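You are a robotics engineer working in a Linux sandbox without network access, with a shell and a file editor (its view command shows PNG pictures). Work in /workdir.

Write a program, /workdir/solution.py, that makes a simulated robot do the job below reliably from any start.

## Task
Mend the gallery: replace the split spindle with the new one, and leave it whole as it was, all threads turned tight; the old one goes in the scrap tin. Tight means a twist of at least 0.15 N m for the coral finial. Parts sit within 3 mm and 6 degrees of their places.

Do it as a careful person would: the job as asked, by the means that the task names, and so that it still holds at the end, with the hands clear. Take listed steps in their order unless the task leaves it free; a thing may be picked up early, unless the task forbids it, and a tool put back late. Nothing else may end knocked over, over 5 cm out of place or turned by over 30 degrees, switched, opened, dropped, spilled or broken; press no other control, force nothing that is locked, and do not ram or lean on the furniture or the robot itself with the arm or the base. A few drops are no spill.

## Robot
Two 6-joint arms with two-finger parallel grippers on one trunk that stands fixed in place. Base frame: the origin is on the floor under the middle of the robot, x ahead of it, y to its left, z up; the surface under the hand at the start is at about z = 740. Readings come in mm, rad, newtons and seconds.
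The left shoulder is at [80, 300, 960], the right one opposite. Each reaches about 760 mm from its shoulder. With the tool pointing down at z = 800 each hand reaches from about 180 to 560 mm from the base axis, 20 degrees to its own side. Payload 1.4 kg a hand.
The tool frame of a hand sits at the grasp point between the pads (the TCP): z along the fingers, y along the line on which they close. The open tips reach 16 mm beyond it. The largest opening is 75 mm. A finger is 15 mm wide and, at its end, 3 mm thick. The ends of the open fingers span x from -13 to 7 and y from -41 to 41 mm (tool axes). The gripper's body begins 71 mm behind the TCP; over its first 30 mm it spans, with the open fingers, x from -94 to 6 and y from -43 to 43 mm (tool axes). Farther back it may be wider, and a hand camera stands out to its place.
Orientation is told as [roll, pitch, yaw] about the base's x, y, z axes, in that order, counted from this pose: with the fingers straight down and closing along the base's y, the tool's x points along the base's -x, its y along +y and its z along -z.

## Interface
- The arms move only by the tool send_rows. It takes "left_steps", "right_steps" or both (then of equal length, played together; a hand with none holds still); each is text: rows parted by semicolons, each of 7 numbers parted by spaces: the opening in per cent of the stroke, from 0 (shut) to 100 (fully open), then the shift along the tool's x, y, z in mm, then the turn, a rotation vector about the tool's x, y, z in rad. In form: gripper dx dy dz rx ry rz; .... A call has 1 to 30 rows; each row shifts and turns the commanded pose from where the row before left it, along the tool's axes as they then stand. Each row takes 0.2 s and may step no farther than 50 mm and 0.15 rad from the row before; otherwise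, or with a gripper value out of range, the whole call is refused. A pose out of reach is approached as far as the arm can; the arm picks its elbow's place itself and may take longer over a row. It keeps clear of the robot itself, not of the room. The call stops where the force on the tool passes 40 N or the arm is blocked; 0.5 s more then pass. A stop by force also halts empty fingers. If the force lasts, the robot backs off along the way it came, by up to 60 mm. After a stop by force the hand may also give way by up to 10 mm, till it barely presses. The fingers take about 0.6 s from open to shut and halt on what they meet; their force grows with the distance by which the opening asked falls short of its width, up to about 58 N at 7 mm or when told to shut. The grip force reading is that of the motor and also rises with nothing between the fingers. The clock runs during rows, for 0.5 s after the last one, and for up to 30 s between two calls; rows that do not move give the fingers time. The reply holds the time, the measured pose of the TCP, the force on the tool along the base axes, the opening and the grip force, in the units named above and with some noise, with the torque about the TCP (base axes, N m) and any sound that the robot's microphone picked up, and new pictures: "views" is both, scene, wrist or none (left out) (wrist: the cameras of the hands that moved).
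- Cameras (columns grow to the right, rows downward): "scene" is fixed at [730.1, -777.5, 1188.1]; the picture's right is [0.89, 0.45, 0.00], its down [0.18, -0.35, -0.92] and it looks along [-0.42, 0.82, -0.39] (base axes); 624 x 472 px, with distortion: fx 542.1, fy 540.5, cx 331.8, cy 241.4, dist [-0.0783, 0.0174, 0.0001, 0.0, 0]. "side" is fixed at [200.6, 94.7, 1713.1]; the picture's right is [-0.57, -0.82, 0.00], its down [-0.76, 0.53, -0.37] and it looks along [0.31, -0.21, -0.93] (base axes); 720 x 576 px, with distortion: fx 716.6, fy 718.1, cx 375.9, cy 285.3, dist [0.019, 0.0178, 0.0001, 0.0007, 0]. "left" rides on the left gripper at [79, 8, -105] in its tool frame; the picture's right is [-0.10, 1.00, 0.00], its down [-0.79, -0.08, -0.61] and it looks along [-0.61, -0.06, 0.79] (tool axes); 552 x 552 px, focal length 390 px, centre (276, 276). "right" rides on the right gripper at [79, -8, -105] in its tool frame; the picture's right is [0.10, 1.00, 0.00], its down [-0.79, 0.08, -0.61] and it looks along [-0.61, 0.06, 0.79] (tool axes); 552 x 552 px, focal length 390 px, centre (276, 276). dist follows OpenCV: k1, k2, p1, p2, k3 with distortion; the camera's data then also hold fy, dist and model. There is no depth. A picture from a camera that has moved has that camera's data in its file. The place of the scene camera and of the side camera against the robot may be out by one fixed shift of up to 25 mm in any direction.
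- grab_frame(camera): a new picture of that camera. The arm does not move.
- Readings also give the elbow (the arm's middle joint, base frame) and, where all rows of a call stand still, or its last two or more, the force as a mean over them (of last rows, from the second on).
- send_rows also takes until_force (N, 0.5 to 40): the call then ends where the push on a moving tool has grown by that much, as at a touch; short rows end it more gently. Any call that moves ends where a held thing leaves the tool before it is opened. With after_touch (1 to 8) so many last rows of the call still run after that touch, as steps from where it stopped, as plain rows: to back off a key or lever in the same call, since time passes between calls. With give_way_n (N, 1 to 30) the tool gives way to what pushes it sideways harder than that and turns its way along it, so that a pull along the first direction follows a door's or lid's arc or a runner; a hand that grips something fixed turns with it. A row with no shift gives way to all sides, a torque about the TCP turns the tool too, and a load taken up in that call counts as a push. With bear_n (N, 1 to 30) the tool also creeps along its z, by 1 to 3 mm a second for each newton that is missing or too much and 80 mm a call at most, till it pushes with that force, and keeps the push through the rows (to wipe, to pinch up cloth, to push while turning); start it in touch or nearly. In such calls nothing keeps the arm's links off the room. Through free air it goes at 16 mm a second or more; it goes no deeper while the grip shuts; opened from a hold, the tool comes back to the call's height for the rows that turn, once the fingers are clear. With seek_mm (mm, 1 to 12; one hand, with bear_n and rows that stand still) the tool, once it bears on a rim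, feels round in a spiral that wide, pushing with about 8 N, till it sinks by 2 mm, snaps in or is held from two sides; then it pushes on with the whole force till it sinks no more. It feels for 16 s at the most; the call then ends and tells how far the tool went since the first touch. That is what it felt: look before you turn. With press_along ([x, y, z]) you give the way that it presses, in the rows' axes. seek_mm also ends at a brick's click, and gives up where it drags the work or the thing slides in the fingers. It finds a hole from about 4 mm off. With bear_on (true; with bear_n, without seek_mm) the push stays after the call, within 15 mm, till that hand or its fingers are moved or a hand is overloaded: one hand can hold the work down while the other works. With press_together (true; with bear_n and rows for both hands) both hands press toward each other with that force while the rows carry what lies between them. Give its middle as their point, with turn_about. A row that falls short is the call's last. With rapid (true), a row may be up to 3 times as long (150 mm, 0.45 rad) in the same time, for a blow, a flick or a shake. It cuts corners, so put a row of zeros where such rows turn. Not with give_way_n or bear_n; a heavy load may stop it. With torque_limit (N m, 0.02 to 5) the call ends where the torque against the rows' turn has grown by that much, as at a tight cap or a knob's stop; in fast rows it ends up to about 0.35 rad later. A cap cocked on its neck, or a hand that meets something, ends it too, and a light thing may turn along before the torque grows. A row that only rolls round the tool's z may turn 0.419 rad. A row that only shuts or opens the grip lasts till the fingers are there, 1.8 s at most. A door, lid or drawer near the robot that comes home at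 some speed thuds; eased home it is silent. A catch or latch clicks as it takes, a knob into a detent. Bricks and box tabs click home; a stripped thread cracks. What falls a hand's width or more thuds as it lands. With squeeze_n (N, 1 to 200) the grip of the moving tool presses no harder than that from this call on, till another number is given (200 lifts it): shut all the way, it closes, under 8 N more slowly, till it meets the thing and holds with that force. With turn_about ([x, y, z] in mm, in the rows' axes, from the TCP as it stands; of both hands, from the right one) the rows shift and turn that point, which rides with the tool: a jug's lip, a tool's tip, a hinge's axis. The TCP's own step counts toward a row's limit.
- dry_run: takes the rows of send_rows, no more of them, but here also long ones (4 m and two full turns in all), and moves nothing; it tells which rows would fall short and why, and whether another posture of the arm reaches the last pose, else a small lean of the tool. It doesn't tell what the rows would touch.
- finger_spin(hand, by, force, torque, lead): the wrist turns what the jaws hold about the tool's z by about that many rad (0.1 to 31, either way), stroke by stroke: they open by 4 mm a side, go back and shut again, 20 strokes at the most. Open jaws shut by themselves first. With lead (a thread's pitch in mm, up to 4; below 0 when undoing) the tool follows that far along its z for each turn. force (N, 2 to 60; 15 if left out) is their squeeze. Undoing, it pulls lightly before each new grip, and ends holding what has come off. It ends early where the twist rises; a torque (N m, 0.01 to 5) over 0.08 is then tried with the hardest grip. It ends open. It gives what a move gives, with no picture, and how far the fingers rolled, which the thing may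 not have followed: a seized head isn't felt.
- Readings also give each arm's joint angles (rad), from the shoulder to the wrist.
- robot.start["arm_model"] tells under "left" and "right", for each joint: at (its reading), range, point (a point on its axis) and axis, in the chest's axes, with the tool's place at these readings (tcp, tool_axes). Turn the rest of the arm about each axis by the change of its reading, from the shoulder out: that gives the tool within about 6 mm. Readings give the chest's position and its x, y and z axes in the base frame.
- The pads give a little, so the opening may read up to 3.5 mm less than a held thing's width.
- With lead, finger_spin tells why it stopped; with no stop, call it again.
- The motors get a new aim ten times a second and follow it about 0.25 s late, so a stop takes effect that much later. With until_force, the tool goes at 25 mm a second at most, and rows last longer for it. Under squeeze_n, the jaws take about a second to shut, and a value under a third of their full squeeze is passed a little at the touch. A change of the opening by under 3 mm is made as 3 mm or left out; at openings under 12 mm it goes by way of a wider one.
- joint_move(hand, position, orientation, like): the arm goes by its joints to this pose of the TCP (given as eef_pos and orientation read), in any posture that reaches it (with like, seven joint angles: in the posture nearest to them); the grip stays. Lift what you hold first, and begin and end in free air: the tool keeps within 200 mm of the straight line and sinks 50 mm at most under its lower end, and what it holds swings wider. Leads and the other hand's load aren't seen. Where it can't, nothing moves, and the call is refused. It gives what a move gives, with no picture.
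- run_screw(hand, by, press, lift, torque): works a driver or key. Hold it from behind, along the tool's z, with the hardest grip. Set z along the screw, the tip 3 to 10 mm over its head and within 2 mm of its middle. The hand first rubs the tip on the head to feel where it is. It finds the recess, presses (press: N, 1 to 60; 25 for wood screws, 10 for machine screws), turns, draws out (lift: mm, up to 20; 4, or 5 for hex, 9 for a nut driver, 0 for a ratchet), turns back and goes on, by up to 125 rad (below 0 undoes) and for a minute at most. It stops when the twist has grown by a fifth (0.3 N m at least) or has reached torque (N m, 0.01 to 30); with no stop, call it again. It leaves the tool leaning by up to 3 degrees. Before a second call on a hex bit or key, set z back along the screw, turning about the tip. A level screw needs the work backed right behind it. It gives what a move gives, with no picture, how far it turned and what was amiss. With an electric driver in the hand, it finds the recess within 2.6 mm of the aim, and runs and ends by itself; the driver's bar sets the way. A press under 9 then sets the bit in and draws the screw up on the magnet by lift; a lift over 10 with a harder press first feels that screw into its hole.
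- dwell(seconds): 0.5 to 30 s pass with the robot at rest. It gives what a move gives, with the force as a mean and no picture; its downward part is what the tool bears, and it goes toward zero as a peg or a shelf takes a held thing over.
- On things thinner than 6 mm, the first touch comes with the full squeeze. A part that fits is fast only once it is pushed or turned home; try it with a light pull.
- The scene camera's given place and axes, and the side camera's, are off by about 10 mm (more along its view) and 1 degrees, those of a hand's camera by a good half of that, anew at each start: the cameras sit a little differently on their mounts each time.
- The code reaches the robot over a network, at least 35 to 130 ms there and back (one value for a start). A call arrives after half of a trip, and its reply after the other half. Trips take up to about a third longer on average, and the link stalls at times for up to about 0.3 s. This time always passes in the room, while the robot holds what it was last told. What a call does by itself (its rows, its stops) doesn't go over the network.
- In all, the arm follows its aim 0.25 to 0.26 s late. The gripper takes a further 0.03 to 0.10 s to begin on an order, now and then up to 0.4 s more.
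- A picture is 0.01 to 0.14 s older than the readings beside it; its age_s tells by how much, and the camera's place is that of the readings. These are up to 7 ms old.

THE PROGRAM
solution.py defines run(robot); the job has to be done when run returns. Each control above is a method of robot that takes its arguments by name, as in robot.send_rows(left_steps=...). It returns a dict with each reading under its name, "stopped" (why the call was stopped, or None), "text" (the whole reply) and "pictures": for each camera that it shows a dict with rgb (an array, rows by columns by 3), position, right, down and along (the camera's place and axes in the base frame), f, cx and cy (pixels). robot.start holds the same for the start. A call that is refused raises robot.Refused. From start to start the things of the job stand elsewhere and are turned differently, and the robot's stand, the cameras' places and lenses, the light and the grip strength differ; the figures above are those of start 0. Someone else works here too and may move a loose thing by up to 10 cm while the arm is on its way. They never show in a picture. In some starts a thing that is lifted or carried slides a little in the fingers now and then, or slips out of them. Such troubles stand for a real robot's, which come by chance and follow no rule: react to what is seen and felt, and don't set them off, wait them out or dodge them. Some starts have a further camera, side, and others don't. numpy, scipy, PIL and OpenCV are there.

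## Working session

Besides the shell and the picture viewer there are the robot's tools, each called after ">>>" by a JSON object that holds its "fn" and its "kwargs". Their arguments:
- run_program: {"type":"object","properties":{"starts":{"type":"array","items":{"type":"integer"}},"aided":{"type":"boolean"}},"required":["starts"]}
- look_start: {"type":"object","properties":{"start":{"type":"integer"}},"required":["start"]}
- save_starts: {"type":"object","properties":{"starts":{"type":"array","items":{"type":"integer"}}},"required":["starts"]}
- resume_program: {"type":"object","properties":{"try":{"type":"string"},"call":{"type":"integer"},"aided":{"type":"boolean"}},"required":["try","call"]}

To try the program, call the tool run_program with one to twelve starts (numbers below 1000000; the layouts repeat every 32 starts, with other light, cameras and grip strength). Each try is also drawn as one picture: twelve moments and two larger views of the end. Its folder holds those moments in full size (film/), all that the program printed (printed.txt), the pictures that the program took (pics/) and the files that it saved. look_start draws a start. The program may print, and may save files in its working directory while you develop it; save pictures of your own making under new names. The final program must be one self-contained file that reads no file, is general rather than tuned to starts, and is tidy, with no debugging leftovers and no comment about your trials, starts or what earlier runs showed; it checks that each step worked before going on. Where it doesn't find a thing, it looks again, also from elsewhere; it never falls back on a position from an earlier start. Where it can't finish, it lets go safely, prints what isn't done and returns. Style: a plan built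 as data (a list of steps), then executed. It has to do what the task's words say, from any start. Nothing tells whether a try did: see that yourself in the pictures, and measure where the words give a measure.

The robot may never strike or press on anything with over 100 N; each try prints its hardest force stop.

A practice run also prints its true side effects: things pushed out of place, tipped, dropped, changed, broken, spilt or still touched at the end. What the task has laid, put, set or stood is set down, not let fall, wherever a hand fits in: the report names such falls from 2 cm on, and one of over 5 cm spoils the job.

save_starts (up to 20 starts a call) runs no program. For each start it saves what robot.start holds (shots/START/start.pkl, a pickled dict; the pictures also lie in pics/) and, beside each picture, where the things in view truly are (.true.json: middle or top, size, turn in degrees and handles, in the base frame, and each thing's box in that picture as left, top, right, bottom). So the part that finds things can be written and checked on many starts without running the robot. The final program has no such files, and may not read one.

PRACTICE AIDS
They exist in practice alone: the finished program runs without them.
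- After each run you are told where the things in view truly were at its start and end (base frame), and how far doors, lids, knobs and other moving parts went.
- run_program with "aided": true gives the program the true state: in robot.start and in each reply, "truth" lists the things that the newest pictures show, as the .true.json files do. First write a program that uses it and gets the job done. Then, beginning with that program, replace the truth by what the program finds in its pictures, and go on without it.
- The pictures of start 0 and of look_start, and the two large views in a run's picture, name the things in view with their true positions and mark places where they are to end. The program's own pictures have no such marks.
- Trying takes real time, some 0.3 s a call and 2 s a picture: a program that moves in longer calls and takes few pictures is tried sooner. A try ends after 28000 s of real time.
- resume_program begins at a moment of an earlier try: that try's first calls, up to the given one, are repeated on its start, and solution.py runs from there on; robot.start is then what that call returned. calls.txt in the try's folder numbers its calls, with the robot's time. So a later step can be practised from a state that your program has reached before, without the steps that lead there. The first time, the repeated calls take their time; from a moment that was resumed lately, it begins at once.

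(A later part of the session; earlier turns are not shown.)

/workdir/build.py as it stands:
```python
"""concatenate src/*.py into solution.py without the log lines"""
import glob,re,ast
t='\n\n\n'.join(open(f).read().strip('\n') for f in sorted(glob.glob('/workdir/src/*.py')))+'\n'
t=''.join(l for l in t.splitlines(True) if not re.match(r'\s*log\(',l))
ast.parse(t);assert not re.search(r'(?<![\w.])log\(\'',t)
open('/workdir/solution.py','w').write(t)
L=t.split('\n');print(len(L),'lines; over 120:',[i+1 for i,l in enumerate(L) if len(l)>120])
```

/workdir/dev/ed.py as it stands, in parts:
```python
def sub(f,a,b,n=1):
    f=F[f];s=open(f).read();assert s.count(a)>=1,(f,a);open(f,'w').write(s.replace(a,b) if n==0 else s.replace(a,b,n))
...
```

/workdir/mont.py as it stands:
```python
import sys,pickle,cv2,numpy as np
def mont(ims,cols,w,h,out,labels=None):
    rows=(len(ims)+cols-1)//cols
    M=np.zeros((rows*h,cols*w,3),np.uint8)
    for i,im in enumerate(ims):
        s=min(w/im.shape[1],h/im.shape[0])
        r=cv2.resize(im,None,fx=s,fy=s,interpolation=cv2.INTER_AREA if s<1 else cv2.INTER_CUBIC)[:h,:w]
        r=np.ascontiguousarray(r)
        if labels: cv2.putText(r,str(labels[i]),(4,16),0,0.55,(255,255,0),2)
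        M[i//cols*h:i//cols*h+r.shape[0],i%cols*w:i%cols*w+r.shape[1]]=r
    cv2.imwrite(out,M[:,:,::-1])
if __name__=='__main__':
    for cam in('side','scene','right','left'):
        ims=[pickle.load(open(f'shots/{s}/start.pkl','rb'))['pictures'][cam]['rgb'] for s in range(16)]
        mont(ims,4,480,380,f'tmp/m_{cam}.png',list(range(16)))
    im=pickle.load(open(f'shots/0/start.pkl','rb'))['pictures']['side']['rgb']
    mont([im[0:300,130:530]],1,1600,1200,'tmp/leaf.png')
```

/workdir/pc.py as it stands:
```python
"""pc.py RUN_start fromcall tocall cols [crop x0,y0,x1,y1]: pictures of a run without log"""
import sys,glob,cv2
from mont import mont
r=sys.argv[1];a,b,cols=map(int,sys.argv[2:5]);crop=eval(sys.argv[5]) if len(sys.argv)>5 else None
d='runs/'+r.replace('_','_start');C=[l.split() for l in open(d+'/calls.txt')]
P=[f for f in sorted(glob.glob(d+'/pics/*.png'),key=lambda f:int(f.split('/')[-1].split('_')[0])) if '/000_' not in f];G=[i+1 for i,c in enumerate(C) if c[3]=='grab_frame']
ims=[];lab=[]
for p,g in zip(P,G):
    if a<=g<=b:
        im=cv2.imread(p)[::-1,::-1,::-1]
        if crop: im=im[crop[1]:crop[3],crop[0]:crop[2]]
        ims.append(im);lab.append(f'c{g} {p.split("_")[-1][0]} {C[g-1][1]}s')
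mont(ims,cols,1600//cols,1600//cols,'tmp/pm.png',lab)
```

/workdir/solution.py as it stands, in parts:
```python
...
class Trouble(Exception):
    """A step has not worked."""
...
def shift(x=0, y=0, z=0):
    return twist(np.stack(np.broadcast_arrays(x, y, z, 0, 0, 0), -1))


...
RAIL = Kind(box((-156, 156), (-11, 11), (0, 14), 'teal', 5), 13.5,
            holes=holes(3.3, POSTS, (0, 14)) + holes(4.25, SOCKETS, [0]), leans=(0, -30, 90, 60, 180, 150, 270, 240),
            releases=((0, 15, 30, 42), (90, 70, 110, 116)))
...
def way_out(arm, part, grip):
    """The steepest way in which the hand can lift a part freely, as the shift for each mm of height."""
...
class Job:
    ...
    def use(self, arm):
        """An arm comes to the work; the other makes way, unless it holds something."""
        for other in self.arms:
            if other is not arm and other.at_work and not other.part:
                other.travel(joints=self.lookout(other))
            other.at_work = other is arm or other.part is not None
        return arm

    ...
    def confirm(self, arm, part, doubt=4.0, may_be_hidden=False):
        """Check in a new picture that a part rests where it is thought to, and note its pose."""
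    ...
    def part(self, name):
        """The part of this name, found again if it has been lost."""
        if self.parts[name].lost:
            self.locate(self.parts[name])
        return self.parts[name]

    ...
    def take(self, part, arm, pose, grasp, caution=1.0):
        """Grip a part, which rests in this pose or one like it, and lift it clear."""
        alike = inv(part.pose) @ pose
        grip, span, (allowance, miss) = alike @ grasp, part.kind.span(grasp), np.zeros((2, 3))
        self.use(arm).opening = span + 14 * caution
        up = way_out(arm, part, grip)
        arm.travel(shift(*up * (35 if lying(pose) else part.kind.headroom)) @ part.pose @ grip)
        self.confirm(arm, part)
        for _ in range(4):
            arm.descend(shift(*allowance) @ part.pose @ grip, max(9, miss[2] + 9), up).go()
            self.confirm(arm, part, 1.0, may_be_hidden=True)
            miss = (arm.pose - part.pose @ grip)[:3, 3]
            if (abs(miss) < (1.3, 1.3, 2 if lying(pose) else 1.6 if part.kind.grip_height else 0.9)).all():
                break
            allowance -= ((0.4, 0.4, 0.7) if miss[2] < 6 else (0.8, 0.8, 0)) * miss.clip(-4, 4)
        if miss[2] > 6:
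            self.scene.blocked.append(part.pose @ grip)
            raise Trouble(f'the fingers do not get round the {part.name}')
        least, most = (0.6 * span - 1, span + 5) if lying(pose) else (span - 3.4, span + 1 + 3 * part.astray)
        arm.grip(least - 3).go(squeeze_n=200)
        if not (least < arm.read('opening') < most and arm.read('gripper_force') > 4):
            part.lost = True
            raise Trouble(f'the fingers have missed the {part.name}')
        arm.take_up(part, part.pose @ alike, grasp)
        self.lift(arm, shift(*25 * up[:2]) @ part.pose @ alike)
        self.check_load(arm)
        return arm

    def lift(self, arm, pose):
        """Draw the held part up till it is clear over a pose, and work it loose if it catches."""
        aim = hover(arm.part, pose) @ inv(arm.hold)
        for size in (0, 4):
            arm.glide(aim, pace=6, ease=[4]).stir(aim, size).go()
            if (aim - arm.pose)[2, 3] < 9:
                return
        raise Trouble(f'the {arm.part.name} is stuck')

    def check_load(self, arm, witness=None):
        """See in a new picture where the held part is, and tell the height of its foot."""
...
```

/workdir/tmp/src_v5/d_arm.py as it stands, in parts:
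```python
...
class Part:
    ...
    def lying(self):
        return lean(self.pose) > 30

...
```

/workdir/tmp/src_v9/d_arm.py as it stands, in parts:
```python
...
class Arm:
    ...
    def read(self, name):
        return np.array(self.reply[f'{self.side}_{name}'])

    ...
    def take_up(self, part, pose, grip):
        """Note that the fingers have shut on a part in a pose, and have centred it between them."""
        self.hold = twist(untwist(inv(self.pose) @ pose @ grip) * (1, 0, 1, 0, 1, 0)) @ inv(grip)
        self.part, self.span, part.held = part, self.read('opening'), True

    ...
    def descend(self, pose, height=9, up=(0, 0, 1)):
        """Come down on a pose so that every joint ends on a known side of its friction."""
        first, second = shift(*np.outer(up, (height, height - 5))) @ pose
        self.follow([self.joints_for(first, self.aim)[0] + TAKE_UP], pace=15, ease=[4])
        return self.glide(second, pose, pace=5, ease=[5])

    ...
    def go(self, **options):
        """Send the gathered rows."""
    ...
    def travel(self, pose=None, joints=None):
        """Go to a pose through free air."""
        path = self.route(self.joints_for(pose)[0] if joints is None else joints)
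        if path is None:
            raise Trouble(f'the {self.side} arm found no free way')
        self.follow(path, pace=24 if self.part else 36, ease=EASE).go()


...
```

```bash
cd /workdir; export OMP_NUM_THREADS=1; grep -n "touches" src/*.py; cat > /tmp/e1.py <<'EOF'
from ed import *
sub('e','''        alike = inv(part.pose) @ pose
        grip, span, (allowance, miss) = alike @ grasp, part.kind.span(grasp), np.zeros((2, 3))
        self.use(arm).opening = span + 14 * caution
        up = way_out(arm, part, grip)
        arm.travel(shift(*up * (35 if lying(pose) else part.kind.headroom)) @ part.pose @ grip)
        self.confirm(arm, part)
        for _ in range(4):
            arm.descend(shift(*allowance) @ part.pose @ grip, max(9, miss[2] + 9), up).go()
            self.confirm(arm, part, 1.0, may_be_hidden=True)
            miss = (arm.pose - part.pose @ grip)[:3, 3]
            if (abs(miss) < (1.3, 1.3, 2 if lying(pose) else 1.6 if part.kind.grip_height else 0.9)).all():
                break
            allowance -= ((0.4, 0.4, 0.7) if miss[2] < 6 else (0.8, 0.8, 0)) * miss.clip(-4, 4)
        if miss[2] > 6:
            self.scene.blocked.append(part.pose @ grip)
            raise Trouble(f'the fingers do not get round the {part.name}')
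        least, most = (0.6 * span - 1, span + 5) if lying(pose) else (span - 3.4, span + 1 + 3 * part.astray)
        arm.grip(least - 3).go(squeeze_n=200)
        if not (least < arm.read('opening') < most and arm.read('gripper_force') > 4):
            part.lost = True
            raise Trouble(f'the fingers have missed the {part.name}')
        arm.take_up(part, part.pose @ alike, grasp)
        self.lift(arm, shift(*25 * up[:2]) @ part.pose @ alike)
        self.check_load(arm)
        return arm
''','''        alike = inv(part.pose) @ pose
        grip, span = alike @ grasp, part.kind.span(grasp)
        least, most = (0.6 * span - 1, span + 5) if lying(pose) else (span - 3.4, span + 1 + 3 * part.astray)
        leeway = 1.3, 1.3, 2 if lying(pose) else 1.6 if part.kind.grip_height else 0.9
        self.use(arm).opening = wide = span + 14 * caution
        up = way_out(arm, part, grip)
        arm.travel(shift(*up * (35 if lying(pose) else part.kind.headroom)) @ part.pose @ grip)
        self.confirm(arm, part)
        for higher in (0, 2.5, 5) if part.kind is RAIL else [0]:    # the tips may catch the wider cap under it
            self.close_in(arm, part, grip @ shift(z=-higher), up, leeway)
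            arm.grip(least - 3).go(squeeze_n=200)
            if arm.read('opening') < most:
                break
            arm.grip(wide).go()
        if not (least < arm.read('opening') < most and arm.read('gripper_force') > 4):
            part.lost = True
            raise Trouble(f'the fingers have missed the {part.name}')
        arm.take_up(part, part.pose @ alike, grasp)
        self.lift(arm, shift(*25 * up[:2]) @ part.pose @ alike)
        self.check_load(arm)
        return arm

    def close_in(self, arm, part, grip, up, leeway):
        """Lower the open fingers round a part, again and again till they are seen to stand right."""
        allowance, miss = np.zeros((2, 3))
        for _ in range(4):
            arm.descend(shift(*allowance) @ part.pose @ grip, max(9, miss[2] + 9), up).go()
            self.confirm(arm, part, 1.0, may_be_hidden=True)
            miss = (arm.pose - part.pose @ grip)[:3, 3]
            if (abs(miss) < leeway).all():
                break
            allowance -= ((0.4, 0.4, 0.7) if miss[2] < 6 else (0.8, 0.8, 0)) * miss.clip(-4, 4)
        if miss[2] > 6:
            self.scene.blocked.append(part.pose @ grip)
            raise Trouble(f'the fingers do not get round the {part.name}')
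''')
EOF
cd dev; PYTHONPATH=. python3 /tmp/e1.py; cd ..; python3 build.py; diff solution.py tmp/solution_v9.py; cd dev; python3 t15.py "[0,3]" 0; cd ..; grep -n "def look_at_load" -A32 src/d_arm.py; grep -n "def still_holds" -A10 src/d_arm.py
```

```text
src/d_arm.py:30:        self.parts, self.arms, self.touches = {}, [], 0
src/d_arm.py:173:        self.looked_from, self.touches_seen = self.joints, 0
src/d_arm.py:318:        growth[DRIFT] = min(0.03 + 0.4 * (self.scene.touches - self.touches_seen), 4)
src/d_arm.py:319:        self.errors, self.looked_from, self.touches_seen = self.errors * keep, self.joints, self.scene.touches
src/d_arm.py:386:        self.scene.touches += 1
1981 lines; over 120: []
1610,1613c1610,1611
<         grip, span = alike @ grasp, part.kind.span(grasp)
<         least, most = (0.6 * span - 1, span + 5) if lying(pose) else (span - 3.4, span + 1 + 3 * part.astray)
<         leeway = 1.3, 1.3, 2 if lying(pose) else 1.6 if part.kind.grip_height else 0.9
<         self.use(arm).opening = wide = span + 14 * caution
---
>         grip, span, (allowance, miss) = alike @ grasp, part.kind.span(grasp), np.zeros((2, 3))
>         self.use(arm).opening = span + 14 * caution
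1617,1633d1614
<         for higher in (0, 2.5, 5) if part.kind is RAIL else [0]:    # the tips may catch the wider cap under it
<             self.close_in(arm, part, grip @ shift(z=-higher), up, leeway)
<             arm.grip(least - 3).go(squeeze_n=200)
<             if arm.read('opening') < most:
<                 break
<             arm.grip(wide).go()
<         if not (least < arm.read('opening') < most and arm.read('gripper_force') > 4):
<             part.lost = True
<             raise Trouble(f'the fingers have missed the {part.name}')
<         arm.take_up(part, part.pose @ alike, grasp)
<         self.lift(arm, shift(*25 * up[:2]) @ part.pose @ alike)
<         self.check_load(arm)
<         return arm
< 
<     def close_in(self, arm, part, grip, up, leeway):
<         """Lower the open fingers round a part, again and again till they are seen to stand right."""
<         allowance, miss = np.zeros((2, 3))
1638c1619
<             if (abs(miss) < leeway).all():
---
>             if (abs(miss) < (1.3, 1.3, 2 if lying(pose) else 1.6 if part.kind.grip_height else 0.9)).all():
1643a1625,1633
>         least, most = (0.6 * span - 1, span + 5) if lying(pose) else (span - 3.4, span + 1 + 3 * part.astray)
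>         arm.grip(least - 3).go(squeeze_n=200)
>         if not (least < arm.read('opening') < most and arm.read('gripper_force') > 4):
>             part.lost = True
>             raise Trouble(f'the fingers have missed the {part.name}')
>         arm.take_up(part, part.pose @ alike, grasp)
>         self.lift(arm, shift(*25 * up[:2]) @ part.pose @ alike)
>         self.check_load(arm)
>         return arm
0 (508, -160, -90) sim 916 pics 195 cpu 20
3 (408, -10, -90) sim 881 pics 197 cpu 20
367:    def look_at_load(self, witness=None):
368-        """Measure in the newest picture, of this hand or another, how the held part sits in the fingers."""
369-        about = inv(self.hold) @ shift(*PAD) @ turn(y=-36)
370-        cov = spread((2.5, 0.2, 2.5), (0.15, 2, 0.15)) if witness else spread((3, 0.5, 3), (0.5, 6, 0.5))
371-        fit = (witness or self).sight(self.part, self.load, cov, about)
372-        on_stud = self.part.over_home(self.load) and self.foot < STUD_TOP - 2
373-        if fit.share > SEEN and not (on_stud and self.part.kind is COLLAR):    # the stud holds a collar level
374-            change = fit.offset * (1 if witness else self.part.kind.plain_to_see)
375-            self.hold = self.hold @ about @ twist(change) @ inv(about)
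376-        return fit.share > SEEN
377-
378-    # ------------------------------------------------------------ moving: rows gather until go()
379-
380-    def pause(self, rows=1):
381-        self.rows += [(self.aim + self.lead, self.opening)] * rows
382-        return self
383-
384-    def grip(self, opening):
385-        self.opening = opening
386-        self.scene.touches += 1
387-        return self.pause()
388-
389-    def follow(self, path, pace=36.0, swing=0.12, ease=()):
390-        """Along a path of joints, at most so many mm and rad a row, leading the friction."""
391-        path = np.vstack([self.aim, path])
392-        steps = inv(self.chain.forward(path[:-1])) @ self.chain.forward(path[1:])
393-        marks = np.array([(0, 0, 0), WRIST_POINT])
394-        times = np.r_[0, np.cumsum(np.maximum(norm(carry(steps, marks) - marks, axis=2).max(1) / pace,
395-                                              norm(untwist(steps)[:, 3:], axis=1) / swing) + 1e-6)]
396-        speeds = np.ones(int(np.ceil(times[-1] * 0.98)))
397-        for rows in ease:
398-            speeds = np.convolve(speeds, np.ones(rows))
399-        ticks = np.cumsum(speeds) / speeds.sum() * times[-1]
228:    def still_holds(self):
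229-        return abs(self.read('opening') - self.span) < 2.5 and self.read('gripper_force') > 4
230-
231-    def take_up(self, part, pose, grip):
232-        """Note that the fingers have shut on a part in a pose, and have centred it between them."""
233-        self.hold = twist(untwist(inv(self.pose) @ pose @ grip) * (1, 0, 1, 0, 1, 0)) @ inv(grip)
234-        self.part, self.span, part.held = part, self.read('opening'), True
235-
236-    def put_down(self, pose):
237-        self.part.pose, self.part.held, self.part.astray, self.part = pose, False, False, None
238-
```

>>> {"fn": "run_program", "kwargs": {"starts": [419,451]}}

```text
start 419: the program ran to its end; ended at 1007 s after 470 calls; force stops 0; side effects: none; picture: runs/037_start419/film.png
truly, at the start (base frame, mm): spindle middle [408.0, 80.0, 822.0], turned -90.0 degrees; spindle middle [388.0, -275.0, 796.0], turned -90.0 degrees; spindle middle [408.0, -10.0, 822.0], turned -90.0 degrees; spindle middle [408.0, -55.0, 822.0], turned -90.0 degrees; spindle middle [408.0, -100.0, 822.0], turned -90.0 degrees; gallery rail middle [408.0, -10.0, 859.0], turned -90.0 degrees; oak capping strip middle [408.0, -10.0, 870.0], turned -90.0 degrees; brass collar middle [408.0, 130.0, 878.0], turned -90.0 degrees; brass collar middle [408.0, -150.0, 878.0], turned -90.0 degrees; coral finial middle [408.0, 130.0, 899.0], turned -90.0 degrees; coral finial middle [408.0, -150.0, 899.0], turned -90.0 degrees; split spindle middle [408.0, 35.0, 822.0], turned -90.0 degrees; scrap tray top [428.0, 290.0, 756.0], turned -90.0 degrees; scrap tin middle [428.0, 290.0, 764.0], turned -90.0 degrees; paint-spattered t-shirt middle [675.0, 364.0, 780.0], its own corners (two of the hem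, then the upper outer ends) [[557.0, 373.0, 742.0], [686.0, 383.0, 741.0], [573.0, 258.0, 741.0], [602.0, 433.0, 741.0]], the middle of its top edge [808.0, 338.0, 746.0], 13% lying open; repair work board middle [343.0, -10.0, 753.0], turned -90.0 degrees
truly, at the end (base frame, mm): spindle middle [410.0, 79.0, 822.0], turned -90.0 degrees; spindle middle [411.0, 34.0, 822.0], turned -61.0 degrees; spindle middle [410.0, -11.0, 822.0], turned -90.0 degrees; spindle middle [410.0, -56.0, 822.0], turned -90.0 degrees; spindle middle [410.0, -101.0, 822.0], turned -90.0 degrees; gallery rail middle [410.0, -11.0, 859.0], turned -90.0 degrees; oak capping strip middle [410.0, -11.0, 870.0], turned -90.0 degrees; brass collar middle [410.0, 130.0, 878.0], turned -89.0 degrees; brass collar middle [410.0, -151.0, 878.0], turned -89.0 degrees; coral finial middle [411.0, 130.0, 899.0], turned -148.0 degrees; coral finial middle [410.0, -150.0, 899.0], turned -159.0 degrees; split spindle middle [433.0, 285.0, 764.0], turned -151.0 degrees; scrap tray top [428.0, 290.0, 756.0], turned -90.0 degrees; scrap tin middle [428.0, 290.0, 764.0], turned -90.0 degrees
The gallery is mended.

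start 451: the program ran to its end; ended at 1046 s after 469 calls; force stops 0; side effects: none; picture: runs/037_start451/film.png
truly, at the start (base frame, mm): spindle middle [408.0, 80.0, 822.0], turned -90.0 degrees; spindle middle [388.0, -275.0, 796.0], turned -90.0 degrees; spindle middle [408.0, -10.0, 822.0], turned -90.0 degrees; spindle middle [408.0, -55.0, 822.0], turned -90.0 degrees; spindle middle [408.0, -100.0, 822.0], turned -90.0 degrees; gallery rail middle [408.0, -10.0, 859.0], turned -90.0 degrees; oak capping strip middle [408.0, -10.0, 870.0], turned -90.0 degrees; brass collar middle [408.0, 130.0, 878.0], turned -90.0 degrees; brass collar middle [408.0, -150.0, 878.0], turned -90.0 degrees; coral finial middle [408.0, 130.0, 899.0], turned -90.0 degrees; coral finial middle [408.0, -150.0, 899.0], turned -90.0 degrees; split spindle middle [408.0, 35.0, 822.0], turned -90.0 degrees; scrap tray top [428.0, 290.0, 756.0], turned -90.0 degrees; scrap tin middle [428.0, 290.0, 764.0], turned -90.0 degrees; paint-spattered t-shirt middle [675.0, 364.0, 780.0], its own corners (two of the hem, then the upper outer ends) [[557.0, 373.0, 742.0], [686.0, 383.0, 741.0], [573.0, 258.0, 741.0], [602.0, 433.0, 741.0]], the middle of its top edge [808.0, 338.0, 746.0], 13% lying open; repair work board middle [343.0, -10.0, 753.0], turned -90.0 degrees
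truly, at the end (base frame, mm): spindle middle [410.0, 80.0, 822.0], turned -91.0 degrees; spindle middle [410.0, 35.0, 822.0], turned -61.0 degrees; spindle middle [409.0, -10.0, 822.0], turned -91.0 degrees; spindle middle [409.0, -55.0, 822.0], turned -91.0 degrees; spindle middle [408.0, -100.0, 822.0], turned -91.0 degrees; gallery rail middle [409.0, -10.0, 859.0], turned -90.0 degrees; oak capping strip middle [409.0, -11.0, 870.0], turned -90.0 degrees; brass collar middle [410.0, 130.0, 878.0], turned -91.0 degrees; brass collar middle [408.0, -151.0, 878.0], turned -90.0 degrees; coral finial middle [411.0, 129.0, 899.0], turned -147.0 degrees; coral finial middle [408.0, -151.0, 899.0], turned -145.0 degrees; split spindle middle [429.0, 284.0, 764.0], turned -166.0 degrees; scrap tray top [428.0, 290.0, 756.0], turned -90.0 degrees; scrap tin middle [428.0, 290.0, 764.0], turned -90.0 degrees
The gallery is mended.
```

```bash
cd /workdir; export OMP_NUM_THREADS=1; cp solution.py /tmp/cur.py; python3 build.py; cmp solution.py /tmp/cur.py && cmp solution.py runs/037_start419/solution.py && echo same; cp solution.py tmp/solution_v10.py; rm -rf tmp/src_v10; cp -r src tmp/src_v10; sed -n 208,245p runs/037_start419/calls.txt | awk '{printf "%s:%s:%s  ", $1,$2,$4}'; python3 pc.py 037_419 214 240 4
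```

```text
1981 lines; over 120: []
same
208:482.6:send_rows  209:482.6:grab_frame  210:486.0:send_rows  211:486.9:send_rows  212:487.0:grab_frame  213:488.7:send_rows  214:488.7:grab_frame  215:489.9:send_rows  216:489.9:grab_frame  217:493.4:send_rows  218:493.5:grab_frame  219:496.8:send_rows  220:496.9:grab_frame  221:501.4:send_rows  222:501.4:grab_frame  223:506.0:send_rows  224:506.1:grab_frame  225:508.8:send_rows  226:508.8:grab_frame  227:511.5:send_rows  228:511.6:grab_frame  229:512.7:send_rows  230:513.7:send_rows  231:516.2:send_rows  232:516.3:grab_frame  233:517.9:send_rows  234:520.1:send_rows  235:520.1:grab_frame  236:524.7:send_rows  237:529.2:send_rows  238:529.3:grab_frame  239:529.5:grab_frame  240:530.6:dwell  241:530.6:grab_frame  242:530.8:grab_frame  243:534.0:send_rows  244:534.9:send_rows  245:535.0:grab_frame  
```

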